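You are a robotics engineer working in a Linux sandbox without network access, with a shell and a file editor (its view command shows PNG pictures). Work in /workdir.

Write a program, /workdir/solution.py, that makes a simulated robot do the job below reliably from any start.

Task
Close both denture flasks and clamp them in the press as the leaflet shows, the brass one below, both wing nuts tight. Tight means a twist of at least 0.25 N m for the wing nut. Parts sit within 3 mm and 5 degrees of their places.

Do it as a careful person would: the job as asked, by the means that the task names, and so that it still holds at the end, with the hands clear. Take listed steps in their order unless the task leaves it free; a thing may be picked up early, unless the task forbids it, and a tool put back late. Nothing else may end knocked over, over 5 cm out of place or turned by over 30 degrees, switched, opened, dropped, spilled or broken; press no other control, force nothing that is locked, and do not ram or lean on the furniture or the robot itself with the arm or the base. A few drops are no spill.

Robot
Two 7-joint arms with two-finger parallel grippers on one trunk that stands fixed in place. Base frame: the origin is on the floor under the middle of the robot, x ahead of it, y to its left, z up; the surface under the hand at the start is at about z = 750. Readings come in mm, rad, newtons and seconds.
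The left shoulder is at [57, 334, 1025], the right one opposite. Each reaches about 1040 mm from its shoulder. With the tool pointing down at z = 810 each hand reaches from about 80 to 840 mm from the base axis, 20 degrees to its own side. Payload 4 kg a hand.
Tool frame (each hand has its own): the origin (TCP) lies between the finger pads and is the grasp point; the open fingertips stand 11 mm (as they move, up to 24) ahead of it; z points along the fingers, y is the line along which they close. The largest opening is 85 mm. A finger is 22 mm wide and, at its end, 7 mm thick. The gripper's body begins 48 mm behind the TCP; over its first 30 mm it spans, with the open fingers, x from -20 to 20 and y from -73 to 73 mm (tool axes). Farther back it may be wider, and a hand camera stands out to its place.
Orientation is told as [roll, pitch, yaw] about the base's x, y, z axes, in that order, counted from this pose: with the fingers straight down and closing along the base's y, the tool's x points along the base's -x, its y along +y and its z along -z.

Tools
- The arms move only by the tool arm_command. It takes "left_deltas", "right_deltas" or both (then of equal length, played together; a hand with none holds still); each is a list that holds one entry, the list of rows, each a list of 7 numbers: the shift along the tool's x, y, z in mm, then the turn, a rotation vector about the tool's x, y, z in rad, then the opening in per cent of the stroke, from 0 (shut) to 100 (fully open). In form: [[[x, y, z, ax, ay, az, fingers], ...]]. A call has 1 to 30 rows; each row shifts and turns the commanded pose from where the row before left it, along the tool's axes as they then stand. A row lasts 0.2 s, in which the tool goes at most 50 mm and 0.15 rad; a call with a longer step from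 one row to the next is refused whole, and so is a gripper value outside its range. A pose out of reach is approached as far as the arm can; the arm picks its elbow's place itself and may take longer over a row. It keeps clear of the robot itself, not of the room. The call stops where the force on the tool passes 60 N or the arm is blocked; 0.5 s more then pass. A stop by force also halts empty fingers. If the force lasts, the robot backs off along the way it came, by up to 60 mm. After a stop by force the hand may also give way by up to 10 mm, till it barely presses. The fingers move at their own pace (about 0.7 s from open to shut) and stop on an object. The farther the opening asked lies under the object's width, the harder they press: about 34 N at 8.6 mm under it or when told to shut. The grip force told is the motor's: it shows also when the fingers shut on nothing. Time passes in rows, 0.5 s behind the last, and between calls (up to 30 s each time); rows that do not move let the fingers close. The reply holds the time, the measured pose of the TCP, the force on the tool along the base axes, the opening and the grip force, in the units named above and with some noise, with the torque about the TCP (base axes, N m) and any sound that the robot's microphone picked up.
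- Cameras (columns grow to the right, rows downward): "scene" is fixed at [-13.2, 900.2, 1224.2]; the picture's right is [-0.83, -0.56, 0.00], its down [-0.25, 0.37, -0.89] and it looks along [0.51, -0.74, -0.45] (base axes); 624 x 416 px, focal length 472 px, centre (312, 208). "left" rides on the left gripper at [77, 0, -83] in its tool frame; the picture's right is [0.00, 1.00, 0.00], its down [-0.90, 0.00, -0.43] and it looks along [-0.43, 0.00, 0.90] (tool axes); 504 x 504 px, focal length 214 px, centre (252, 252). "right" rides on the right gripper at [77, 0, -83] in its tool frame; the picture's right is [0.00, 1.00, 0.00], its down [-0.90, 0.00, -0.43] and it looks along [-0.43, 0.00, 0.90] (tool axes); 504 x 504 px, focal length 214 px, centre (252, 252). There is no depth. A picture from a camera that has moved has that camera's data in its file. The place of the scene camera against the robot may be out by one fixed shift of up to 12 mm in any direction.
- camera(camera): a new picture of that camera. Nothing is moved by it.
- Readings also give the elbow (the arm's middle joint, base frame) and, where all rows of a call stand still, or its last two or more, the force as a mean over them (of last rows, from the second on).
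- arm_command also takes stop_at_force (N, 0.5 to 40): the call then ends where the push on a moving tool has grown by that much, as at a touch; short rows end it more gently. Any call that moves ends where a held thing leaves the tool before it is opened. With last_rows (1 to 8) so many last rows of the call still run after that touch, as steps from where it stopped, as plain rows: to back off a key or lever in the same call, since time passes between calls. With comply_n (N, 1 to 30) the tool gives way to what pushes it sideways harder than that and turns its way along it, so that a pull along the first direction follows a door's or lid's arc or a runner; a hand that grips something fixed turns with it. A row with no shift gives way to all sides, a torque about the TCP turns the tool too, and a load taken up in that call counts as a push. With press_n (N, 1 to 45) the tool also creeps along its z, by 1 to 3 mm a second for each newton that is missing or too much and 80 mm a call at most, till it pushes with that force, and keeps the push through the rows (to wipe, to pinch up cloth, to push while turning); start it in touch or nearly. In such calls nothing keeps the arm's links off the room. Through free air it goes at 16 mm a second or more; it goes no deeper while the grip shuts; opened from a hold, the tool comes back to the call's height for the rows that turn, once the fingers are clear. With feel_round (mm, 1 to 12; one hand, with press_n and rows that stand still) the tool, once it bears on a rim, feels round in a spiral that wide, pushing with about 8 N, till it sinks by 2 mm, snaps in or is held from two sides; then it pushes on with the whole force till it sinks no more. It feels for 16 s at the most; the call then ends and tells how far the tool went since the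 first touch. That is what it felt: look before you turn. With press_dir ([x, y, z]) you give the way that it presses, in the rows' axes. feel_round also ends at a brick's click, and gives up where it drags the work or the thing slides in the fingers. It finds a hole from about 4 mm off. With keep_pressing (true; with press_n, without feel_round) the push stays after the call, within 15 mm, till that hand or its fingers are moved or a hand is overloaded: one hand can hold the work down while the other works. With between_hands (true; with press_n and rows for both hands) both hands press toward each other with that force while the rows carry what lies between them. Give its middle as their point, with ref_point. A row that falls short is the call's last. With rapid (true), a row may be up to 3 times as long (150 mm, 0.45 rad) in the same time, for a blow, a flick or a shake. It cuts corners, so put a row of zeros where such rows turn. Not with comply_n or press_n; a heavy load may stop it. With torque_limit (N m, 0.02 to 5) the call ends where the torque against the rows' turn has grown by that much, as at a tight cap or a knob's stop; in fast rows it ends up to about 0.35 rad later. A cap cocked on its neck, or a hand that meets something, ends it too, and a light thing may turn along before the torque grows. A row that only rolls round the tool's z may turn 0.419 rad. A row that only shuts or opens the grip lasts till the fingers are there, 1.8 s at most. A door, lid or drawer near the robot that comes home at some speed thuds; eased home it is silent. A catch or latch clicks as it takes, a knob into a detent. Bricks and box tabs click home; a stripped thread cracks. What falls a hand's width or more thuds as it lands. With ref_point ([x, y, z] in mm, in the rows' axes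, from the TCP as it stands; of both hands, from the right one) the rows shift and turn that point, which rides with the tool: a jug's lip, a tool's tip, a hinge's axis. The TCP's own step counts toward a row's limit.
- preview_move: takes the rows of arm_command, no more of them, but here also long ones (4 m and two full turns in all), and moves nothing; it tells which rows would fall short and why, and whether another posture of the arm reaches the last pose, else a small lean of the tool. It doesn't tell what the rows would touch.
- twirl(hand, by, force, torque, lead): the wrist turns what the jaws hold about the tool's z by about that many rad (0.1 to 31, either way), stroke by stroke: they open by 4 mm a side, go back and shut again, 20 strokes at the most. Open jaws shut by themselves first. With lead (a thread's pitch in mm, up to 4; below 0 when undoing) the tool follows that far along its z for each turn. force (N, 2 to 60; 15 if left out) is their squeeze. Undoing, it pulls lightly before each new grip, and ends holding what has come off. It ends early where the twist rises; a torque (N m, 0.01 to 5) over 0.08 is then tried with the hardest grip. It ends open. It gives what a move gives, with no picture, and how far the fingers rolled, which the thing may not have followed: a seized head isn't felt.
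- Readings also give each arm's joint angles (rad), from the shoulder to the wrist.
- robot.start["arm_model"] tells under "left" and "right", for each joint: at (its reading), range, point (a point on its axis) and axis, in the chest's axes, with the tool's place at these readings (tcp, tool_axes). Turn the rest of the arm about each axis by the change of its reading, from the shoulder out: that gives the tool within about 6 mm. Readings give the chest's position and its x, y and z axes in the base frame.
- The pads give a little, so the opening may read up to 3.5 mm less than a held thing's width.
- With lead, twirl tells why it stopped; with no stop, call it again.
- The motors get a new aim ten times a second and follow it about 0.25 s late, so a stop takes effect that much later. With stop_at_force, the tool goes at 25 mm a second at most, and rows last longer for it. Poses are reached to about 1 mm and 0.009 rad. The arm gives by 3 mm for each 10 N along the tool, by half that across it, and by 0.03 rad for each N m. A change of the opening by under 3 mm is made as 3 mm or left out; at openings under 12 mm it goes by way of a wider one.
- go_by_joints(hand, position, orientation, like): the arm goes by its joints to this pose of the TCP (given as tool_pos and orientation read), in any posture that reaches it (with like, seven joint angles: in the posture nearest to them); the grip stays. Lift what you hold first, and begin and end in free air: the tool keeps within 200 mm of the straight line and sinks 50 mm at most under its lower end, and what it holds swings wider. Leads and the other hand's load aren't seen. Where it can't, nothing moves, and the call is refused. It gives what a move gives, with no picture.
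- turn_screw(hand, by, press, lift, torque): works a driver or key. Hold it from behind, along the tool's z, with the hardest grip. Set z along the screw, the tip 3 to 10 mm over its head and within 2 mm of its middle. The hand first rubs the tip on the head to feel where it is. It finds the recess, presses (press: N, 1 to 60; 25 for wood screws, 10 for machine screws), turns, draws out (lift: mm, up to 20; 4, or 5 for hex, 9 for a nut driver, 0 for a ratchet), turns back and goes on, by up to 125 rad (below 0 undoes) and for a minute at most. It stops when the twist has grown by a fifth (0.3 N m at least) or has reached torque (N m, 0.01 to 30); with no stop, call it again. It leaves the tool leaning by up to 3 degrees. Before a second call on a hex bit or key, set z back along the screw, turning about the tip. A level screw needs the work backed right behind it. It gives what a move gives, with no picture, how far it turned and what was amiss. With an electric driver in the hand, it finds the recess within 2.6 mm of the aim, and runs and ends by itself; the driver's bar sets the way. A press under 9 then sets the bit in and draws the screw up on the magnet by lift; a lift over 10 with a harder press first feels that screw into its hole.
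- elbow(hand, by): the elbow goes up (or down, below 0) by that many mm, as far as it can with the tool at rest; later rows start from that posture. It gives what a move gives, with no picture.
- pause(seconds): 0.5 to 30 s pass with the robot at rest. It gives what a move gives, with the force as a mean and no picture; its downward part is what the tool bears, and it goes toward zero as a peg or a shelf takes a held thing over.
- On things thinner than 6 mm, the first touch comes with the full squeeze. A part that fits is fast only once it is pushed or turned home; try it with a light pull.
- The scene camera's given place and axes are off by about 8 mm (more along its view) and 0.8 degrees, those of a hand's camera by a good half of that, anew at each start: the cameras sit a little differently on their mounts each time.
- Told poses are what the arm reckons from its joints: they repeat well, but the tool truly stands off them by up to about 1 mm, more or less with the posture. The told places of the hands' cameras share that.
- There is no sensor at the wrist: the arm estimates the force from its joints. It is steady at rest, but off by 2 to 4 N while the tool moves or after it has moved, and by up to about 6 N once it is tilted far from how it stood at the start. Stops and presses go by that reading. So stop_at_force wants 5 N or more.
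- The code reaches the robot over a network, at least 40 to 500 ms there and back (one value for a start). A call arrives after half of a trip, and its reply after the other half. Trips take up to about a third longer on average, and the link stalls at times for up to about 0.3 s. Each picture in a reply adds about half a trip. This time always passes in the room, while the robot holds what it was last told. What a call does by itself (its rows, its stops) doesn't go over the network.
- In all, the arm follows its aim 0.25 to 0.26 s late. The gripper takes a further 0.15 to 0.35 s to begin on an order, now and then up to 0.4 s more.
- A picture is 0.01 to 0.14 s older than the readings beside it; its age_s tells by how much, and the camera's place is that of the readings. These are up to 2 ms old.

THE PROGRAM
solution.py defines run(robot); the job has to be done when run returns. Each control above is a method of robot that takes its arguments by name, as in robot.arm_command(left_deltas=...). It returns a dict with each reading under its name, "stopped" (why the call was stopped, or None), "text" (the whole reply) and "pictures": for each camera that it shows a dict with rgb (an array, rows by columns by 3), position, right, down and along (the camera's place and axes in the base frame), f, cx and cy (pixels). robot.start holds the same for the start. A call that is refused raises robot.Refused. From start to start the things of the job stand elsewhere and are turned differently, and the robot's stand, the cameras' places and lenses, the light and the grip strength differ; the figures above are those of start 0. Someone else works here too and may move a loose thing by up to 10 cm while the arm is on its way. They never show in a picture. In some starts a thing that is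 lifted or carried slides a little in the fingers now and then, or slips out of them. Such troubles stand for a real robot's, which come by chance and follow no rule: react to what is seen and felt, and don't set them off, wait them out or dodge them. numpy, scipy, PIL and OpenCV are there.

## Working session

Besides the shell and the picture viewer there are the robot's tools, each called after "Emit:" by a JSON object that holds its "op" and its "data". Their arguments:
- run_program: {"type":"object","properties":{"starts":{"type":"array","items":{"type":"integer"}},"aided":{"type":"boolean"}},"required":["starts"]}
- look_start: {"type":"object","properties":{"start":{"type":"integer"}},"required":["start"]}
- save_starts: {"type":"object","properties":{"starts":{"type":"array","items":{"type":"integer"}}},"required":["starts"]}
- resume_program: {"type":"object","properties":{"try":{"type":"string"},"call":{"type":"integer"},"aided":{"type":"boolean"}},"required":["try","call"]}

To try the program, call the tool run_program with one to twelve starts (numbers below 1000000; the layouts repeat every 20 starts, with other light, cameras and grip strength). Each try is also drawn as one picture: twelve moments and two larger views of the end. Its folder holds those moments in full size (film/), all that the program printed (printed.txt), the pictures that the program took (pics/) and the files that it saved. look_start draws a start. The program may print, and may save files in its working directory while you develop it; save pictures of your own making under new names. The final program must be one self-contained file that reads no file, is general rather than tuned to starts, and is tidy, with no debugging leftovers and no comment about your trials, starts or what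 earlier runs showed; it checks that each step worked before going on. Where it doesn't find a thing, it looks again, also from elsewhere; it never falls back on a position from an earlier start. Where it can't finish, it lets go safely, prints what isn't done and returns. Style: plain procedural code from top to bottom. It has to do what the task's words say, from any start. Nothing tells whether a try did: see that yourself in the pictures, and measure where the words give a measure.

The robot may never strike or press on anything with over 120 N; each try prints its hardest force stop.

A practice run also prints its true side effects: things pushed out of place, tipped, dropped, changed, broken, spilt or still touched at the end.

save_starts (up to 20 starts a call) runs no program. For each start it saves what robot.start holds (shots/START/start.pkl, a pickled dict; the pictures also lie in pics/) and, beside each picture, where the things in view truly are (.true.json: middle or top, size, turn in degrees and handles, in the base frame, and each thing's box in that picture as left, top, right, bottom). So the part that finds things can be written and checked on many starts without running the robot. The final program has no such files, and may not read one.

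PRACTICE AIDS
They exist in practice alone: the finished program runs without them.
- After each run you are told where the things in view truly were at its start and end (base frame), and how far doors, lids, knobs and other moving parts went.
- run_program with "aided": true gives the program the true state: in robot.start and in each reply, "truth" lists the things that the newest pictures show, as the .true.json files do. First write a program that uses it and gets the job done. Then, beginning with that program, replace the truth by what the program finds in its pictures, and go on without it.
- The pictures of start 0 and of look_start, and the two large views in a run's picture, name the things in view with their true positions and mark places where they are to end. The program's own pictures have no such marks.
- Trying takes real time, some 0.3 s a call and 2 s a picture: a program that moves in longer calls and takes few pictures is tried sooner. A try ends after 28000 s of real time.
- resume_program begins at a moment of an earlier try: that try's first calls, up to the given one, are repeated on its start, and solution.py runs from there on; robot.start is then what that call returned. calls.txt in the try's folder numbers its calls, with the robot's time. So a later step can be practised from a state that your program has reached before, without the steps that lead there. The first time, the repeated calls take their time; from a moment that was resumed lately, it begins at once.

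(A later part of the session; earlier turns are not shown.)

```bash
cd /workdir; wc -l src/*.py; ls runs | tail -15; cat src/7_job.py
```

```text
  261 src/1_geometry.py
  376 src/2_vision.py
  286 src/3_motion.py
  198 src/4_looking.py
  188 src/5_planning.py
  298 src/6_handling.py
   94 src/7_job.py
 1701 total
049_start69
049_start71
049_start72
050_start74
050_start76
050_start77
050_start78
050_start79
050_start80
050_start81
050_start82
050_start83
050_start90
050_start93
050_start95


# ---------------------------------------------------------------- the job

def list_parts():
    """The parts in the leaflet's order, each with its place in the press."""
    parts, z = [], BASE_HEIGHT
    for metal, colour in (("brass", "brass"), ("alloy", "grey")):
        for kind in FLASK:
            parts.append((f"{metal} {kind}", kind, colour, shift(z=z)))
            z += HEIGHT[kind]
    parts.append(("bar", "bar", "blue", shift(z=z)))
    for kind, colour, foot in (("spring", "brass", z + HEIGHT["bar"]), ("nut", "grey", POST_HEIGHT - 3)):
        parts += [(f"{order} {kind}", kind, colour, shift(x, 0, foot)) for order, x in zip(("first", "second"), POSTS)]
    return [dict(name=name, kind=kind, colour=colour, place=place, frame=None, done=False, guesses=[], tried=[], troubles=0)
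            for name, kind, colour, place in parts]


def move_part(thing):
    """Find the part and take it to its place, or to a spot from which that can be done."""
    kind, views = thing["kind"], find(thing)
    if not sits_on(thing, seat_of(thing)):
        plan = choose(thing, seats_for(thing), makeshift=False)
        direct, plan = plan is not None, plan or choose(thing, free_spots(thing), makeshift=True)
        if plan is None:
            raise Trouble("there is no way to take it")
        hand, thing["frame"], grip, seat = plan
        pick_up(hand, thing, grip, views)
        if not direct:
            return turn_over(hand, thing, seat) if grip["after"] else set_aside(hand, thing, seat)
        set_in_press(hand, thing, seat)
        if kind == "nut":
            return run_down(hand, thing)
        release(hand)
        if settle(thing, [look(hand)]) < 0.6 * SURE[kind] or not sits_on(thing, seat):
            raise Trouble("it does not lie right")
    thing.update(done=True, frame=seat_of(thing) @ turn(z=(kind == "nut") * yaw_of(inv(seat_of(thing)) @ thing["frame"])))


def attempt(step, thing):
    """Run the step. After a trouble, get the hands free; after two, look at everything anew."""
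    try:
        if STATE["stale"]:
            look_again(470)
        return step(thing)
    except Trouble as trouble:
        print(f"{thing['name']}: {trouble}")
        thing["troubles"] += 1
        STATE["stale"] |= thing["troubles"] % 2 == 0
        let_go()


def install(thing):
    for _ in range(10):
        attempt(move_part, thing)
        if thing["done"]:
            return
    raise Trouble(f"the {thing['name']} could not be put in place")


def clamp(nuts):
    """Tighten the nuts in turn, till neither gives any more."""
    for _ in range(10):
        if all([attempt(tighten, nut) for nut in nuts]):
            return
    raise Trouble("the nuts could not be tightened")


def prepare(robot):
    STATE.update(robot=robot, reply=robot.start, held=None, busy=None, stale=False, table=GRID[[0, -1], [0, -1]],
                 press=dict(kind="press", colour="blue", frame=None))
    parts = list_parts()
    THINGS[:] = [STATE["press"], *parts]
    for hand in ("right", "left"):
        OPENING[hand] = OPEN
        go_to_rest_by_joints(hand)
    return parts


def run(robot):
    parts = prepare(robot)
    try:
        views = find_press()
        find_furniture(views)
        take_stock(views)
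        for thing in parts:
            install(thing)
        clamp(parts[:-3:-1])
        print("Both flasks are clamped in the press and both nuts are tight.")
    except (Trouble, NotFound) as trouble:
        print(f"Stopped: {trouble}. Not done:", *[thing["name"] + "," for thing in parts if not thing["done"]], "tightening")
    for hand in REST:
        with contextlib.suppress(Trouble):
            rest(hand)
```

```bash
cd /workdir; cat src/6_handling.py
```

```text
# ---------------------------------------------------------------- taking and setting down

def pose_near(hand, frame):
    return pose_of(hand, frame, AIM[hand][3])


def back_off(hand):
    move(hand, pose_near(hand, frame_of(AIM[hand]) @ shift(z=-APPROACH)), speed=15)


def holds(hand, grip):
    return -5 < finger_gap(hand) - grip["width"] < 4


def pick_up(hand, thing, grip, views):
    kind = thing["kind"]
    thing["tried"].append((hand, grip["frame"]))
    make_room_for(hand)
    set_fingers(hand, grip["opening"])
    travel(hand, pose_of(hand, thing["frame"] @ grip["frame"] @ shift(z=-APPROACH)))
    view = look(hand)
    frame, score = fit(kind, thing["frame"], [view], others_than(thing), freedom(3, 3, 1, 0.02, 0.02, 0.05), (2, 1.2))
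    if score < 0.6 * SURE[kind] or norm(frame[:3, 3] - thing["frame"][:3, 3]) > 4:
        thing["tried"].clear()
        raise Trouble("it has been moved")
    settle(thing, views + [view])
    goal = pose_near(hand, thing["frame"] @ grip["frame"])
    STATE.update(busy=hand, opening=grip["opening"])
    if touch(hand, goal) and norm(AIM[hand][:3] - goal[:3]) > 2.5:
        raise Trouble("the fingers met something")
    set_fingers(hand, grip["shut"])
    if not holds(hand, grip):
        raise Trouble("the grip missed")
    STATE["held"] = thing
    thing.update(grip=grip, held=inv(tool(hand)) @ thing["frame"])
    if grip["by_ear"]:          # a heavy part swings down in the fingers: let it roll on its far ear, not drag
        arc = [pose_near(hand, swung(thing["frame"], grip, angle)) for angle in np.arange(12) * 0.1]
        arc[1:] = [pose for pose in arc[1:]
                   if strain(hand, raised(pose, 25)) < math.inf and wall_room(pose, hand_cloud(grip["width"])) > 8]
        move(hand, *arc, speed=10)
    move(hand, raised(AIM[hand], 25), speed=10)
    see_held(hand, thing)


def see_held(hand, thing, strict=True):
    """Look how the thing lies in the fingers. Returns the view."""
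    kind, grip, view = thing["kind"], thing["grip"], look(hand)
    if finger_gap(hand) < 2:
        lose(hand)
    if not holds(hand, grip):
        raise Trouble("it has shifted in the fingers")
    axes, others = view["tool"], others_than(thing)
    roll = 0.002 if kind == "bar" else 0.05     # the pads hold the bar's flat sides square
    prior = freedom(*(1, 0.5, 0.5, 0.005, 0.01, 0.03) if kind in SMALL else (8, 4, 8, roll, 0.15, 0.1), axes=axes)
    stayed = fit(kind, axes @ thing["held"], [view], others, prior, (2, 1.5, 1.2))
    swings = np.arange(-1.6, 0.11, 0.08) if grip["by_ear"] else np.arange(-0.24, 0.25, 0.08)
    frames = [axes @ about(grip["pivot"], turn(y=swing)) @ inv(grip["frame"]) for swing in swings]
    slid = match(kind, frames, np.mgrid[-8:9:2, -4:5:2, -8:9:2].reshape(3, -1).T @ axes[:3, :3].T, [view], others, prior, 3)
    frame, score = slid if slid[1] > stayed[1] + 0.1 else stayed
    if score > 0.6 * SURE[kind]:
        thing["held"] = inv(axes) @ frame
    elif strict:
        raise Trouble("it has turned in the fingers")
    thing["frame"] = view["tool"] @ thing["held"]
    return view


def way_down(thing, seat):
    """The tool's frames from the first touch of the held thing till it lies on the seat."""
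    kind, grip, held = thing["kind"], thing["grip"], thing["held"]
    axis = np.cross(held[:3, 2], grip["frame"][2, :3])
    angle = math.atan2(norm(axis), held[:3, 2] @ grip["frame"][2, :3])
    if angle > 0.07 and not grip["by_ear"]:
        return [seat @ inv(held)]
    level = about(held[:3, 3] if kind in SMALL else grip["pivot"], turn(*axis * angle / (norm(axis) + 1e-9))) @ held
    if angle < 0.07:
        return [seat @ inv(level)]
    return [swung(seat, dict(grip, frame=inv(level)), swing, 2.5) for swing in np.linspace(angle, 0, 12)]


def hover_over(hand, thing, seat):
    kind, grip, way = thing["kind"], thing["grip"], way_down(thing, seat)
    goal, load = raised(pose_of(hand, way[0]), clearance(kind, seat)), load_of(kind, thing["held"])
    if grip["by_ear"] and (len(way) > 1 or thing["colour"] == "brass"):
        load = swinging_load(kind, grip, (0, 0.5, 1, 1.5))
        goal[2] = seat[2, 3] + 2 * EAR + 34
    travel(hand, goal, load)


def refit_press(view):
    """Correct the press's frame, with all that sits in it, by this view. Returns the correction."""
    press = STATE["press"]
    if len(visible_edges(view, SHAPES["press"], press["frame"], others_than(press))[0]) < 80:
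        return np.eye(4)
    frame, score = fit("press", press["frame"], [view], others_than(press), freedom(1, 1, 0.02, 1e-4, 1e-4, 0.008), (3, 2, 1.2))
    if score < 0.7 * SURE["press"]:
        STATE["stale"] = True
        raise Trouble("the press is not where it was")
    return shift_press(frame)


def sits_on(thing, seat):
    """Whether the thing's frame is that of the seat, as near as pictures tell."""
    kind = thing["kind"]
    error = inv(seat) @ thing["frame"]
    x, y, z = middle_of(kind, error) - SHAPES[kind]["middle"]
    if kind in SMALL:
        return math.hypot(x, y) < 5 and (-4 < z < 10 if kind == "spring" else -14 < z < 4)
    return (math.hypot(x, y) < (3 if kind in FLASK else 5) and abs(z) < 2.5 and tilt_of(error) < 0.05
            and abs(wrap(yaw_of(error), 2 * PI if kind == "bottom" else PI)) < 0.07)


def feel_home(hand):
    """Feel round, pressing lightly, till the held thing sinks onto its pins or posts."""
    command(hand, [AIM[hand]] * 2, press_n=8, feel_round=3, press_dir=(-tool(hand)[2, :3]).tolist())


def lower_onto(hand, thing, seat):
    way = [pose_near(hand, frame) for frame in way_down(thing, seat)]
    move(hand, raised(way[0], clearance(thing["kind"], seat)), speed=15)
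    touch(hand, *way, raised(way[-1], -3), force=9)


def release(hand):
    thing, STATE["held"] = STATE["held"], None
    thing["frame"] = tool(hand) @ thing["held"]
    set_fingers(hand, min(round(finger_gap(hand)) + 8, OPEN))
    back_off(hand)
    STATE["busy"] = None


def set_aside(hand, thing, spot):
    hover_over(hand, thing, spot)
    see_held(hand, thing, strict=False)
    lower_onto(hand, thing, spot)
    release(hand)
    thing["tried"].clear()


def turn_over(hand, thing, spot):
    """Swing the held part down under the hand, stand it on its far ear and lay it down the other way up."""
    grip, angles = thing["grip"]["after"], np.linspace(PI / 2, 0, 15)
    travel(hand, raised(pose_of(hand, swung(spot, grip, PI / 2)), 25), swinging_load(thing["kind"], thing["grip"], (0, 0.6, 1.2)))
    way = [pose_near(hand, swung(spot, grip, angle)) for angle in angles]
    touch(hand, raised(way[0], -12), force=6)
    move(hand, *[raised(pose, AIM[hand][2] - way[0][2]) for pose in way[1:7]], speed=4.5,
         press_n=12, press_dir=(-tool(hand)[2, :3]).tolist())
    touch(hand, *way[7:], force=15)
    thing["held"] = inv(grip["frame"])
    release(hand)
    thing["tried"].clear()


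def set_in_press(hand, thing, seat):
    if thing["kind"] == "nut":      # leave the wrist room for the first turn
        seat = seat @ turn(z=STROKE / 2 - twist_of(hand, pose_of(hand, seat @ inv(thing["held"]))))
    for _ in range(4):
        hover_over(hand, thing, seat)
        seat = refit_press(see_held(hand, thing)) @ seat
        lower_onto(hand, thing, seat)
        see_held(hand, thing)
        if thing["kind"] == "nut" or not sits_on(thing, seat):
            feel_home(hand)
            see_held(hand, thing)
        if sits_on(thing, seat) and (thing["kind"] != "nut" or start_thread(hand, thing)):
            return
        lift = pose_of(hand, way_down(thing, seat)[0])[2] + clearance(thing["kind"], seat) - AIM[hand][2]
        if touch(hand, raised(AIM[hand], lift), force=10):
            raise Trouble("it is stuck")
        see_held(hand, thing)
    raise Trouble("it does not go into its place")


def is_fast(hand):
    """Pull lightly, and tell whether the held thing stays behind."""
    start = pose_near(hand, tool(hand))
    move(hand, raised(start, 3.5))
    pull = AIM[hand][2] - tool(hand)[2, 3] - GIVE * STATE["reply"][hand + "_wrist_force"][2]
    move(hand, start)
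    return pull > 3.2


def put_down(hand, thing):
    """Set the held thing down where it can be taken again, unless it is fast where it is."""
    grip = dict(thing["grip"], width=round(finger_gap(hand)))
    thing.update(grip=grip, frame=tool(hand) @ thing["held"])
    if not (is_near_seat(thing) and is_fast(hand)):
        poses = [(pose_of(hand, spot @ grip["frame"]), spot, cost) for spot, cost in free_spots(thing)]
        ways = [(cost + strain(hand, pose) + 2 * norm(pose[4:]), spot) for pose, spot, cost in poses if norm(pose[4:]) < 1]
        for _, spot in sorted(ways, key=lambda way: way[0])[:3]:
            with contextlib.suppress(Trouble):
                return STATE["held"] and set_aside(hand, thing, spot)
        touch(hand, raised(AIM[hand], TABLE - 3 - lowest_point(thing["kind"], tool(hand) @ thing["held"])))
    release(hand)


def let_go():
    """After a trouble: set down what is held, and draw the hand clear."""
    hand = STATE["busy"]
    with contextlib.suppress(Trouble):
        if STATE["held"]:
            put_down(hand, STATE["held"])
    with contextlib.suppress(Trouble):
        if STATE["busy"]:
            STATE.update(held=None, busy=None)
            set_fingers(hand, max(STATE["opening"], min(round(finger_gap(hand)) + 8, OPEN)))
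            back_off(hand)


# ---------------------------------------------------------------- the wing nuts
# A nut on its post is only ever turned forward: turned back, it would take the loose press with it.

PITCH, STROKE = 1.5, PI
SPRING_TOP = TABLE + BASE_HEIGHT + 2 * sum(HEIGHT[kind] for kind in FLASK) + HEIGHT["bar"] + HEIGHT["spring"]
NUT_GRIP, PAST_WINGS = pinch((0, 0, 4.5), 0, 21), 62
TIGHT = 0.6     # N m as the arm reads it, which is up to 0.3 more than the nut gets


def screwed(frame, angle):
    return frame @ shift(z=-PITCH * angle / (2 * PI)) @ turn(z=-angle)


def twist_nut(hand, nut, turning):
    """Turn the held nut down to the end of the wrist's stroke. Tells whether it got tight first."""
    start, grip = AIM[hand][3], inv(nut["frame"]) @ frame_of(AIM[hand])
    angles = np.linspace(0, twist_of(hand, AIM[hand]) + STROKE / 2, 9)[1:]
    tight = move(hand, *[pose_of(hand, screwed(nut["frame"], angle) @ grip, start - angle) for angle in angles],
                 turning=turning, torque_limit=TIGHT)
    nut["frame"] = screwed(nut["frame"], start - AIM[hand][3])
    return tight


def start_thread(hand, nut):
    """Give the nut its first turn, and tell whether it then holds against a pull."""
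    AIM[hand] = pose_near(hand, tool(hand))
    nut["frame"] = shift(*nut["frame"][:2, 3], TABLE + nut["place"][2, 3]) @ turn(z=yaw_of(nut["frame"]))
    twist_nut(hand, nut, 0.14)
    if is_fast(hand):
        STATE["held"], nut["done"] = None, True
    return nut["done"]


def beside_wings(hand, nut):
    """The pose to take the nut in, with the wrist near the start of its stroke."""
    pose = pose_of(hand, nut["frame"] @ NUT_GRIP["frame"])
    twist = twist_of(hand, pose)
    return pose + (0, 0, 0, 0.6 + wrap(twist - 0.6, PI) - twist, 0, 0)


def take_nut(hand, nut):
    set_fingers(hand, PAST_WINGS)
    pose = beside_wings(hand, nut)
    move(hand, np.r_[AIM[hand][:3], pose[3], AIM[hand][4:]], turning=0.4)
    move(hand, pose, speed=10)
    set_fingers(hand, 0)
    if not 16 < finger_gap(hand) < 36:
        raise Trouble("the grip on the nut missed")


def leave_nut(hand):
    set_fingers(hand, PAST_WINGS)
    back_off(hand)
    STATE["busy"] = None


def run_down(hand, nut):
    """Turn the nut down till it is just over its spring."""
    while nut["frame"][2, 3] > SPRING_TOP + PITCH:
        take_nut(hand, nut)
        if twist_nut(hand, nut, 0.4):
            break
    leave_nut(hand)


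def tighten(nut):
    """Give the nut up to two strokes. Tells whether it was tight already."""
    hand = min(SHOULDER, key=lambda side: strain(side, raised(beside_wings(side, nut), APPROACH)))
    make_room_for(hand)
    set_fingers(hand, PAST_WINGS)
    travel(hand, raised(beside_wings(hand, nut), 30))
    view = look(hand)
    refit_press(view)
    frame, score = match("nut", [nut["frame"] @ turn(z=lag) for lag in np.arange(-0.3, 1, 0.15)], offset_grid(2, 1),
                         [view], others_than(nut), freedom(1, 1, 0.02, 1e-4, 1e-4, 0.2))
    if score < 0.6 * SURE["nut"]:
        raise Trouble("it is not seen on its post")
    nut["frame"] = shift(*frame[:2, 3], nut["frame"][2, 3]) @ turn(z=yaw_of(frame))
    before = nut["frame"][2, 3]
    STATE.update(busy=hand, opening=PAST_WINGS)
    for _ in range(2):
        take_nut(hand, nut)
        tight = twist_nut(hand, nut, 0.14)
        if tight:
            break
    leave_nut(hand)
    return tight and before - nut["frame"][2, 3] < PITCH / 5
```

```bash
cd /workdir; cat src/4_looking.py; cat dev/harness.py
```

```text
# ---------------------------------------------------------------- looking about

SURVEY = {"left": ((520, PI / 2), (330, PI / 2), (150, PI / 2), (330, 3 * PI / 2)),
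          "right": ((-330, -PI / 2), (-140, -PI / 2), (-200, -3 * PI / 2))}
SURE = {"bottom": 0.5, "ring": 0.55, "lid": 0.55, "bar": 0.5, "spring": 0.36, "nut": 0.36, "press": 0.4}


def on_table():
    return ((GRID > STATE["table"][0] + 6) & (GRID < STATE["table"][1] - 6)).all(2)


def look_from(hand, poses):
    make_room_for(hand)
    views = []
    for pose in poses:
        travel(hand, pose)
        set_fingers(hand, OPEN)
        views.append(look(hand))
    return views


def survey(x):
    """Views of the whole table, from this far ahead."""
    return [view for hand, stations in SURVEY.items()
            for view in look_from(hand, [np.array([x, y, 1010, yaw, 0, 0]) for y, yaw in stations])]


def vantage(hand, point, height, twist, heights):
    """A clear pose from which the camera shows this point, with the wrist turned so far from its middle."""
    yaw = middle_yaw(hand, shift(*point) @ DOWN) + twist
    options = []
    for aside in offset_grid(140, 20):
        pose = np.array([*(point[:2] + 35 * unit(yaw) + aside[:2]), height, yaw, 0, 0])
        pose[2] += max(0, 26 - headroom(heights, frame_of(pose), hand_cloud(OPEN)))
        options.append((norm(aside) + 0.7 * pose[2] + 25 * strain(hand, pose), pose))
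    return min(options, key=lambda option: option[0])[1]


def look_around(hand, point, height, twists):
    heights = widened(height_map(others_than(None)), 20)
    poses = [vantage(hand, point, height, twist, heights) for twist in twists]
    if abs(poses[0][3] - AIM[hand][3]) > abs(poses[-1][3] - AIM[hand][3]):
        poses.reverse()
    return look_from(hand, poses)


def shift_press(frame):
    """Note this frame for the press, with all that sits in it. Returns the change."""
    press = STATE["press"]
    change = frame @ inv(press["frame"])
    for thing in THINGS:
        if thing is press or thing.get("done"):
            thing["frame"] = change @ thing["frame"]
    return change


def find_press():
    """Find the table and the press, and learn from the press how the cameras sit. Returns the views."""
    press = STATE["press"]
    for x in (470, 380, 540):
        views = survey(x)
        for hand in MOUNT:
            learn_table_tint(hand, [view for view in views if view["hand"] == hand])
        STATE["table"] = table_extent(views)
        for seen in detect(("press",), views, [], on_table())[:1]:
            press["frame"], scores = seen["frame"], []
            for hand in ("right", "left"):
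                views += look_around(hand, press["frame"][:3, 3], 990, (-1.7, 0, 1.7))
                press["frame"], _ = fit("press", press["frame"], [view for view in views if view["hand"] == hand],
                                        [], LEVEL, (8, 5, 3, 2, 1.2, 1), calibrate=True)
                scores += [fit("press", press["frame"], [view], [], FIXED, (1.2,))[1] for view in views[-3:]]
            if min(scores) > SURE["press"]:
                return views
            MOUNT.update(left=np.eye(4), right=np.eye(4))
    raise NotFound("the press was not found")


def find_furniture(views):
    """The leaflet stands behind the press, and a board with pegs or ridges lies on each side of it."""
    centre = STATE["press"]["frame"][:2, 3]
    for kind, aside, fittings in (("leaflet", (165, 0), []),
                                  ("board", (-60, 285), [("peg", 40, -33.5), ("peg", 100, -33.5)]),
                                  ("board", (-60, -285), [("ridge", 70, -39.5), ("ridge", 70, -109)])):
        frame, _ = locate(kind, centre + aside, views, others_than(None))
        THINGS.append(dict(kind=kind, frame=frame))
        THINGS.extend(dict(kind=fitting, frame=frame @ shift(x, y)) for fitting, x, y in fittings)


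def frames_of(thing, sightings, sureness):
    return [seen["frame"] for seen in sightings if (seen["kind"], seen["colour"]) == (thing["kind"], thing["colour"])
            and seen["score"] > sureness * SURE[thing["kind"]]]


def take_stock(views):
    """Find all parts that are not yet in the press, the large ones first."""
    loose = [thing for thing in THINGS if "place" in thing and not thing["done"]]
    for thing in loose:
        thing["frame"] = None
    for kinds in (("bar",), FLASK, ("spring",), ("nut",)):
        wanted = [thing for thing in loose if thing["kind"] in kinds]
        sightings = detect(kinds, views, others_than(None), on_table()) if wanted else []
        for thing in wanted:
            thing["guesses"] = frames_of(thing, sightings, 0.7)
            next_guess(thing)


def next_guess(thing):
    """Take the next place at which the thing may be and no other thing is."""
    taken = [middle_of(other["kind"], other["frame"]) for other in others_than(thing) if other.get("done") is False]
    free = [frame for frame in thing["guesses"]
            if all(norm(middle_of(thing["kind"], frame) - middle) > 18 for middle in taken)]
    thing["frame"], thing["guesses"] = free[0] if free else None, free[1:]


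def settle(thing, views):
    """Fit the thing's frame to the views; set it level if it stands flat on the table, a board or its seat."""
    kind, others = thing["kind"], others_than(thing)
    frame, score = fit(kind, thing["frame"], views, others, LOOSE, (2, 1.5, 1.2))
    lowest = lowest_point(kind, frame)
    support = TABLE if max(lowest, frame[2, 3] if tilt_of(frame) < 0.2 else 0) < TABLE + 4 else TABLE + 8
    support = seat_of(thing)[2, 3] if is_near_seat(thing) else support
    if kind in SMALL and tilt_of(frame) > 0.7 and abs(lowest - support) < 4:
        frame, score = fit(kind, shift(z=support - lowest) @ frame, views, others, freedom(5, 5, 0.02, 0.01, 0.01, 0.2), (2, 1.2))
    elif tilt_of(frame) < 0.2 and abs(frame[2, 3] - support) < 4:
        level = fit(kind, shift(*frame[:2, 3], support) @ turn(z=yaw_of(frame)), views, others, LEVEL, (2, 1.2))
        if tilt_of(frame) < 0.04 or level[1] > score - (0.02 if kind in FLASK else 0.08):
            frame, score = level
    thing["frame"] = frame
    return score


def seat_of(thing):
    return STATE["press"]["frame"] @ thing["place"]


def is_near_seat(thing):
    return norm(thing["frame"][:3, 3] - seat_of(thing)[:3, 3]) < 60


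def see_in_press(thing, views):
    """Whether the views show the thing on or just over its seat."""
    kind, seat = thing["kind"], seat_of(thing)
    frames = [seat @ turn(z=yaw) for yaw in {"nut": np.arange(12) * PI / 12, "spring": (0,)}.get(kind, (-0.2, 0, 0.2))]
    frame, score = match(kind, frames + [thing["frame"]], offset_grid(12, 3, (0, 4, 8)), views, others_than(thing), LOOSE)
    seen = score > SURE[kind] and frame[2, 3] > seat[2, 3] - 2.5 and colour_of(kind, frame, views) == thing["colour"]
    thing["frame"] = frame if seen else thing["frame"]
    return seen


def inspect(thing):
    """Look closely where the thing is thought to be, and round about. Returns views of it, or None."""
    kind, others = thing["kind"], others_than(thing)
    kinds = FLASK if kind in FLASK else (kind,)
    for _ in range(3):
        middle = middle_of(kind, thing["frame"])
        hand = min(SHOULDER, key=lambda side: norm(middle - SHOULDER[side]) - 100 * (side == "left"))
        views = look_around(hand, middle, max(middle[2] + 75, TABLE + 95), (-0.7, 0.7))
        if is_near_seat(thing) and see_in_press(thing, views):
            return views
        around = on_table() & (norm(GRID - middle[:2], axis=2) < 170)
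        frames = (frames_of(thing, recognise(kinds, [middle[:2]], views, others), 1)
                  or frames_of(thing, detect(kinds, views, others, around), 0.8))
        if not frames:
            return None
        thing["frame"] = frames[0]
        if norm(middle_of(kind, frames[0]) - middle) < 25:
            return views if settle(thing, views) > SURE[kind] and lowest_point(kind, thing["frame"]) > TABLE - 4 else None
    return None


def look_again(x):
    """Survey the table anew: things may have been moved, the press too."""
    views, press = survey(x), STATE["press"]
    stack = [thing for thing in THINGS if thing.get("done")]
    frame, score = fit("press", press["frame"], views, stack, LEVEL)
    if score < SURE["press"]:
        frames = [press["frame"] @ turn(z=yaw) for yaw in np.arange(-0.9, 0.91, 0.1)]
        frame, score = match("press", frames, offset_grid(120, 4), nearest_views(views, frame[:3, 3], 4), [], LEVEL)
    if score > 0.7 * SURE["press"]:
        shift_press(frame)
    take_stock(views)
    STATE["stale"] = False


def find(thing):
    """Close views of the thing, after looking over the whole table again if need be."""
    for x in (None, 470, 380, 540):
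        if x:
            look_again(x)
        thing["guesses"].append(seat_of(thing))
        while thing["frame"] is not None or thing["guesses"]:
            views = thing["frame"] is not None and inspect(thing)
            if views:
                return views
            next_guess(thing)
    raise NotFound(f"the {thing['name']} was not found")


# ================================================================ development harness
import pickle as _pk, time as _tm, traceback as _tb
np.set_printoptions(precision=1, suppress=True, linewidth=200)
_H = dict(truth=[], log=open("log.txt", "w"), n=0, views=[])
def _log(*a):
    print(f"[{STATE['reply']['time_s']:.0f}]", *a, file=_H["log"], flush=True)
def _err(kind, F, name=""):
    ts = [t for t in _H["truth"] if t["name"].split()[-1] == kind and (kind not in FLASK or t["name"][:5] == name[:5])]
    if not ts or F is None: return "-"
    c = apply(F, [0, 0, ts[0]["size"][2] / 2]); t = min(ts, key=lambda t: norm(c - t["centre"]))
    per = 360 if kind == "bottom" else 180
    y = "" if kind == "spring" else f" y{(math.degrees(yaw_of(F)) - t['yaw'] + per / 2) % per - per / 2:.0f}"
    return f"err{(c - t['centre']).round(1)}{y} t{math.degrees(tilt_of(F)):.0f}/{t['tilt']}"
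def _terr(thing): return _err(thing["kind"], thing["frame"], thing.get("name", ""))
_call = call
def call(control, **a):
    r = _call(control, **a)
    if control == "arm_command":
        h = "left" if "left_deltas" in a else "right"; _H["pull"], _H["last"] = _H.get("last"), (r[h + "_tool_pos"][2], r[h + "_wrist_force"][2]); _H["pull"] = (_H["pull"] or ())[:2] + _H["last"]
    if control == "camera": _H["cam"] = _H.get("cam", 0) + 1
    if r.get("truth") and control == "camera":
        _H["truth"] = r["truth"]
        for t in r["truth"]:
            old = [u for u in _H.get("all", []) if u["name"] == t["name"]]
            busy = [q for q in THINGS if q.get("tried") and not q["done"] and q["kind"] == t["name"].split()[-1]]
            if old and not busy and t["centre"][2] < 850 and len(old) >= (2 if t["name"].split()[-1] in SMALL else 1) and min(norm(np.array(t["centre"]) - u["centre"]) for u in old) > 6:
                _log("MOVED", t["name"], [u["centre"] for u in old], "->", t["centre"], t.get("yaw"), t.get("tilt"))
        _H["all"] = r["truth"] + [t for t in _H.get("all", []) if all(norm(np.array(t["centre"]) - u["centre"]) > 2 for u in r["truth"])]
    if r.get("stopped") and control != "camera": _log("   stop", {k: v for k, v in a.items() if "deltas" not in k}, r["stopped"][:110])
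    for k in r:
        if "sound" in k or "heard" in k or "feel" in k: _log("   ", k, r[k])
    if control in ("arm_command", "go_by_joints"):
        h = a.get("hand") or ("left" if "left_deltas" in a else "right")
        print(r["time_s"], control[:2], h, *r[h + "_joint angles"], *r[h + "_elbow"], *r[h + "_tool_pos"], *r[h + "_wrist_force"], file=_H.setdefault("j", open("joints.txt", "w") if "j" not in _H else None), flush=True)
    if "right_elbow" in r and STATE["table"][0, 1] + 95 > r["right_elbow"][1]: _log("   ELBOW", r["right_elbow"])
    return r
_mv = make_view
def make_view(hand, picture, tool, gap):
    v = _mv(hand, picture, tool, gap); _H["n"] += 1; v["n"] = _H["n"]
    _pk.dump(dict(hand=hand, pic={**picture, "rgb": np.asarray(picture["rgb"], np.uint8)}, tool=tool, gap=gap, truth=_H["truth"], mount=dict(MOUNT), tint=dict(TABLE_TINT), table=STATE["table"],
                  things=[{k: w for k, w in t.items()} for t in THINGS], aim=dict(AIM), opening=dict(OPENING), time=STATE["reply"]["time_s"]), open(f"v{_H['n']:03d}.pkl", "wb"))
    return v
_fit = fit
def fit(*a, **k):
    r = _fit(*a, **k); _H["score"] = r[1]; _H.setdefault("scores", []).append(r[1]); return r
_match = match
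def match(*a, **k):
    r = _match(*a, **k); _H["mscore"] = r[1]; return r
def _wrap(name, after):
    f = globals()[name]
    def g(*a, **k):
        t0 = _tm.process_time(); _H["scores"] = []
        r = f(*a, **k); s = after(r, *a, **k)
        if s: _log(name, s, f"cpu{_tm.process_time() - t0:.0f}" if _tm.process_time() - t0 > 4 else "")
        return r
    globals()[name] = g
_wrap("find_press", lambda r: f"{_err('press', STATE['press']['frame'])} s{np.array(_H['scores'][-8:]).round(2).tolist()} table {STATE['table'].ravel()}")
def _stock(r, v):
    _H["truth"] = _H["all"] if "all" in _H and not any(t.get("done") for t in THINGS) else _H["truth"]
    return "; ".join(f"{t['name']} {'?' if t['frame'] is None else _terr(t)}" for t in THINGS if "name" in t and not t["done"])
_wrap("take_stock", _stock)
_wrap("inspect", lambda r, t: f"== {t['name']} v{_H['n']} {'ok' if r else 'FAIL'} s{_H['score']:.2f} m{_H['mscore']:.2f} {_terr(t)}")
_wrap("choose", lambda r, t, s, **k: "none" if r is None else f"{r[0]} cost{r[2]['cost']:.1f} w{r[2]['width']} pick{pose_of(r[0], r[1] @ r[2]['frame'])} put{pose_of(r[0], r[3] @ r[2]['frame'])}")
_wrap("settle", lambda r, t, v: f"v{_H['n']} s{r:.2f} {_terr(t)}" if len(v) != 2 else "")
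def _held(r, h, t, **k):
    D = t["held"] @ t["grip"]["frame"]; d = t["held"][:3, 3] - inv(t["grip"]["frame"])[:3, 3]
    return f"v{_H['n']} s{_H['scores'][0]:.2f}/{_H['mscore']:.2f} gap{finger_gap(h)} fz{STATE['reply'][h + '_wrist_force'][2]} slid{d} rot{np.degrees(rotation_vector(D))} {_terr(t)} z{t['frame'][2, 3] - TABLE:.1f}"
_wrap("see_held", _held)
_wrap("refit_press", lambda r, v: f"s{_H['score']:.2f} {_err('press', STATE['press']['frame'])}")
def _sits(r, t, s):
    e = inv(s) @ t["frame"]
    return f"{r} {middle_of(t['kind'], e) - SHAPES[t['kind']]['middle']} y{math.degrees(wrap(yaw_of(e), PI)):.1f} t{math.degrees(tilt_of(e)):.1f}" if norm(e[:3, 3]) < 60 else ""
_wrap("sits_on", _sits)
_wrap("start_thread", lambda r, h, n: f"{r} {AIM[h][:3]} {STATE['reply'][h + '_wrist_force']}")
def _nuts(): return " ".join(f"({t['centre'][2]:.0f},{t['yaw']:.0f})" for t in sorted(_H["truth"], key=lambda t: t["centre"][1]) if "nut" in t["name"] and t["centre"][2] > 900)
_wrap("tighten", lambda r, n: f"{n['name']} {r} m{_H['mscore']:.2f} z{n['frame'][2, 3]:.2f} {_nuts()}")
_wrap("twist_nut", lambda r, h, n, t: f"{r} Mz{STATE['reply'][h + '_moment'][2]} gap{finger_gap(h)} F{STATE['reply'][h + '_wrist_force']}" if r or t < 0.2 else "")
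_wrap("look_again", lambda r, x: f"{_err('press', STATE['press']['frame'])}")
_wrap("out_of_posture", lambda r, h: f"{h} {STATE['reply'][h + '_joint angles']}" if r else "")
_wrap("is_fast", lambda r, h: f"{r} {_H['pull']}")
_wrap("see_in_press", lambda r, t, v: f"{r} m{_H['mscore']:.2f}")
_wrap("let_go", lambda r: "done")
_ti = Trouble.__init__
def _tinit(self, *a): Exception.__init__(self, *a); _log("TROUBLE", *a, f"v{_H['n']}", [f.name for f in _tb.extract_stack()[-7:-1] if f.name not in ("g",)])
Trouble.__init__ = _tinit
```

```bash
cd /workdir; cat src/1_geometry.py
```

```text
"""Close both denture flasks and clamp them in the press.

The leaflet's order: brass bottom, ring and lid, alloy bottom, ring and lid, the bar, two springs,
two wing nuts. Things are found by fitting their outlines to the hand cameras' pictures.
Lengths are in mm, angles in rad. A frame is a 4 x 4 matrix in the base frame.
"""
import contextlib
import functools
import itertools
import math

import cv2
import numpy as np
from numpy.linalg import inv, norm
from scipy.linalg import block_diag
from scipy.spatial.transform import Rotation

PI = math.pi
HALVES = (0, PI)
TABLE = 750.0
POSTS, POST_HEIGHT, BASE_HEIGHT = (-66.0, 66.0), 186.0, 16.0
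HEIGHT = {"bottom": 24.0, "ring": 28.0, "lid": 10.0, "bar": 12.0, "spring": 22.0, "nut": 26.0}
FLASK, SMALL = ("bottom", "ring", "lid"), ("spring", "nut")


# ---------------------------------------------------------------- frames

def shift(x=0.0, y=0.0, z=0.0):
    frame = np.eye(4)
    frame[:3, 3] = x, y, z
    return frame


def turn(x=0.0, y=0.0, z=0.0):
    frame = np.eye(4)
    frame[:3, :3] = cv2.Rodrigues(np.array([x, y, z], float))[0]
    return frame


def about(point, motion):
    """The motion, made about this point instead of the origin."""
    return shift(*point) @ motion @ shift(*-np.asarray(point, float))


def apply(frame, points):
    return np.asarray(points, float) @ frame[:3, :3].T + frame[:3, 3]


def rotation_vector(frame):
    return Rotation.from_matrix(frame[:3, :3]).as_rotvec()


def yaw_of(frame):
    return math.atan2(frame[1, 0], frame[0, 0])


def tilt_of(frame):
    return math.acos(np.clip(frame[2, 2], -1, 1))


def wrap(angle, period=2 * PI):
    return (angle + period / 2) % period - period / 2


def unit(angle):
    return np.stack([np.cos(angle), np.sin(angle)], -1)


# ---------------------------------------------------------------- shapes
# A shape is a set of convex prisms. It has their faces (to tell what is hidden or would be
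# touched), points along their edges (to match with pictures) and its upright cylinders.

FACES = 26
SIDEWAYS = turn(x=PI / 2)
EDGEWAYS = SIDEWAYS @ turn(y=PI / 2)


def prism(corners, low, high, frame=np.eye(4), sharp=True, edges=True):
    return dict(corners=np.array(corners, float), low=low, high=high, frame=frame,
                sharp=sharp, edges=edges, solid=True)


def block(x0, x1, y0, y1, low, high):
    return prism([(x0, y0), (x1, y0), (x1, y1), (x0, y1)], low, high)


def plate(half_x, half_y, radius, high):
    corners = [np.sign(unit(quarter + PI / 4)) * (half_x - radius, half_y - radius) + radius * unit(quarter + a)
               for quarter in np.arange(4) * PI / 2 for a in np.linspace(0, PI / 2, 6)]
    return prism(corners, 0, high, sharp=False)


def cylinder(radius, low, high, x=0.0, y=0.0):
    part = prism((x, y) + radius * unit(np.arange(24) * PI / 12), low, high, sharp=False)
    return dict(part, circle=(x, y, radius))


def rim(radius, z, x=0.0, y=0.0):
    """A circle that shows as an edge but bounds no prism: the mouth of a bore."""
    return dict(cylinder(radius, z, z, x, y), solid=False)


def along_line(start, end, spacing):
    count = max(1, round(norm(end - start) / spacing))
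    points = start + np.outer((np.arange(count) + 0.5) / count, end - start)
    return points, np.tile((end - start) / norm(end - start), (count, 1))


def prism_faces(part):
    corners = part["corners"]
    sides = np.roll(corners, -1, 0) - corners
    out = np.c_[sides[:, 1], -sides[:, 0]] / norm(sides, axis=1)[:, None]
    out *= np.sign(((corners - corners.mean(0)) * out).sum(1))[:, None]
    faces = np.r_[np.c_[out, np.zeros(len(out)), -(out * corners).sum(1)],
                  [[0, 0, -1, part["low"]], [0, 0, 1, -part["high"]]]]
    return (faces @ inv(part["frame"]))[np.arange(FACES) % len(faces)]


def prism_edges(part, spacing):
    """Points on the prism's edges, the edges' directions, and points just outside its sides."""
    if "circle" in part:
        x, y, radius = part["circle"]
        angles = np.linspace(0, 2 * PI, max(12, round(2 * PI * radius / spacing)), endpoint=False)
        flat, heading = (x, y) + radius * unit(angles), unit(angles + PI / 2)
    else:
        lines = [along_line(a, b, spacing) for a, b in zip(part["corners"], np.roll(part["corners"], -1, 0))]
        flat, heading = (np.concatenate(column) for column in zip(*lines))
    levels = sorted({part["low"], part["high"]})
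    points = [np.c_[flat, np.full(len(flat), z)] for z in levels]
    headings = [np.c_[heading, np.zeros(len(flat))] for _ in levels]
    for corner in part["corners"] if part["sharp"] else []:
        point, direction = along_line(np.r_[corner, part["low"]], np.r_[corner, part["high"]], spacing)
        points.append(point)
        headings.append(direction)
    points, headings = np.concatenate(points), np.concatenate(headings)
    away = points - np.r_[part["corners"].mean(0), 0]
    away[:, 2] = 0
    away -= headings * (away * headings).sum(1)[:, None]
    outside = points + 0.8 * away / norm(away, axis=1)[:, None]
    outside[:, 2] = np.clip(outside[:, 2], part["low"] + 0.3, part["high"] - 0.3)
    return apply(part["frame"], points), headings @ part["frame"][:3, :3].T, apply(part["frame"], outside)


def distance_to(faces, points):
    """How far each point lies outside the prisms; below 0 inside."""
    return (faces[..., :3] @ points.T + faces[..., 3:]).max(1).min(0)


def make_shape(parts, spacing, probes=((0, 0, 0),)):
    faces = np.array([prism_faces(part) for part in parts if part["solid"]])
    points, headings = [], []
    for part in parts:
        if part["edges"]:
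            point, heading, outside = prism_edges(part, spacing)
            free = (distance_to(faces, outside) > 0) | (part["low"] == part["high"])
            points.append(point[free])
            headings.append(heading[free])
    points = np.concatenate(points)
    middle = (points.min(0) + points.max(0)) / 2
    rounds = [(*part["circle"], part["low"], part["high"])
              for part in parts if "circle" in part and part["high"] - part["low"] > 12]
    tips = [(*corner, part["high"]) for part in parts if not part["edges"] for corner in part["corners"]]
    return dict(faces=faces, points=points, headings=np.concatenate(headings), rounds=rounds, spacing=spacing,
                hull=np.array([*points, *tips]), middle=middle, radius=norm(points - middle, axis=1).max(),
                probes=np.array(probes, float))


def pins(foot):
    return [dict(cylinder(2.5, foot, foot + 6, 0, y), edges=False) for y in (-53, 53)]


def flask_shape(kind):
    high = HEIGHT[kind]
    parts = [block(-9, 9, side * 42, side * 62, 0, high) for side in (-1, 1)] + pins(high)
    if kind == "ring":
        parts += [dict(cylinder(44, 0, high), solid=False), rim(40, high), rim(40, 0)]
        parts += [prism([44 * unit(a), 44 * unit(a + PI / 8), 40.5 * unit(a + PI / 8), 40.5 * unit(a)], 0, high,
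                        edges=False) for a in np.arange(16) * PI / 8]
    else:
        parts.append(cylinder(43.5, 0, high))
    if kind == "bottom":
        parts.append(rim(38.7, high))
        parts.append(prism([(-27, 23), (-22, -10), (-10, -25), (10, -25), (22, -10), (27, 23)], high, 39, edges=False))
    probes = [(x, y, high) for x in (-5, 5) for y in (-58, -47, 47, 58)]
    probes += [(*(41.5 * unit(a)), high) for a in np.arange(16) * PI / 8]
    return make_shape(parts, 2.5, probes)


def hand_tip(gap):
    """How far the fingertips stand ahead of the TCP at this opening."""
    return math.sqrt(57.15 ** 2 - (gap / 2 - 5.7) ** 2) - 32.73


@functools.lru_cache(None)
def hand_shape(gap):
    inner, tip = gap / 2, hand_tip(gap)
    knuckle_y, knuckle_z = np.interp(gap, (20, 85), (66, 73)), np.interp(gap, (20, 85), (-68, -88))
    parts = [block(-20, 20, -40, 40, -100, -48), cylinder(39, -140, -80), cylinder(45, -330, -140),
             block(-56, -30, -16, 16, -124, -80), block(36, 82, -46, 46, -182, -138),
             prism([(36, -128), (36, -116), (68, -102), (72, -114)], -10, 10, SIDEWAYS),
             prism([(64, -91), (88, -80), (99, -103), (75, -115)], -16, 16, SIDEWAYS), cylinder(62, -370, -255)]
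    for side in (-1, 1):
        linkage = [(inner, tip - 39), (inner + 13, tip - 39), (inner + 33, tip - 46), (knuckle_y, knuckle_z),
                   (knuckle_y - 5, knuckle_z - 9), (7, -85), (7, -72)]
        parts += [block(-11, 11, side * inner, side * (inner + 7), tip - 38, tip),
                  block(-8, 8, side * inner, side * (inner + 13), tip - 44, tip - 6),
                  prism(np.array(linkage) * (side, 1), -19, 19, EDGEWAYS)]
    return make_shape(parts, 5)


@functools.lru_cache(None)
def hand_cloud(gap):
    """Points all over the hand's surface."""
    shape = hand_shape(gap)
    across = np.mgrid[-60:101:6, -78:79:6].reshape(2, -1).T
    layers = [np.c_[across, np.full(len(across), z)] for z in np.arange(-366, 25, 6.0)]
    return np.concatenate([shape["points"]] + [layer[abs(distance_to(shape["faces"], layer) + 3) < 3] for layer in layers])


WING = np.array([(8, 3), (10.5, 3.3), (23.5, 10.5), (24.2, 22), (22, 25), (16, 25.4), (8, 14.5)])
GUM = np.array([(x, y, 28) for x in range(-12, 13, 3) for y in np.arange(-30, -11, 1.5)])    # round the front teeth
PAGE = shift(y=3, z=4) @ turn(x=1.11)
SHAPES = {
    "bottom": flask_shape("bottom"),
    "ring": flask_shape("ring"),
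    "lid": flask_shape("lid"),
    "bar": make_shape([block(-80, 80, -20, 20, 0, 12)] + [rim(6.2, 12, x) for x in POSTS], 2.5,
                      [(x, y, 12) for x in np.linspace(-75, 75, 7) for y in (-14, 14)]),
    "spring": make_shape([cylinder(10.2, 0, 22), rim(5.8, 22), rim(5.8, 0)], 1.5,
                         [(*(7 * unit(a)), z) for a in np.arange(4) * PI / 2 for z in (6, 16)]),
    "nut": make_shape([cylinder(10.5, 0, 14), rim(5, 14), rim(5, 0)]
                      + [prism(WING * (side, 1), -2.5, 2.5, SIDEWAYS, sharp=False) for side in (-1, 1)], 1.5,
                      [(x, 0, 18) for x in (-20, -15, 15, 20)] + [(0, y, 14) for y in (-8, 8)]),
    "press": make_shape([dict(plate(82, 64, 23, BASE_HEIGHT), low=2)] + pins(BASE_HEIGHT)
                        + [dict(cylinder(4.75, BASE_HEIGHT, POST_HEIGHT - 0.7, x), edges=False) for x in POSTS]
                        + [rim(4.15, POST_HEIGHT, x) for x in POSTS], 3,
                        [(x, y, BASE_HEIGHT) for x in (-72, -55, 55, 72) for y in (-50, -25, 25, 50)]),
    "pins": make_shape([cylinder(2.9, 0, 0, 0, y) for y in (-53, 53)], 0.8),
    "holes": make_shape([cylinder(5.1, 0, 0, 0, y) for y in (-53, 53)], 0.8),
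    "board": make_shape([plate(140, 160, 14, 8)], 8),
    "peg": make_shape([cylinder(4.5, 8, 20)], 3),
    "ridge": make_shape([block(-25, 25, -4, 4, 8, 16)], 3),
    "leaflet": make_shape([prism([(-210, 0), (210, 0), (210, 292), (-210, 292)], -1, 0, PAGE, sharp=False)], 8),
}


def lowest_point(kind, frame):
    return apply(frame, SHAPES[kind]["hull"])[:, 2].min()


def middle_of(kind, frame):
    return apply(frame, SHAPES[kind]["middle"])


def flipped(kind, frame):
    """The frame of a flask part with the same outline, but the other way up."""
    return frame @ about((0, 0, HEIGHT[kind] / 2), turn(y=PI))


def is_upside_down(kind, frame):
    return kind in FLASK and bool(frame[2, 2] < 0)
```

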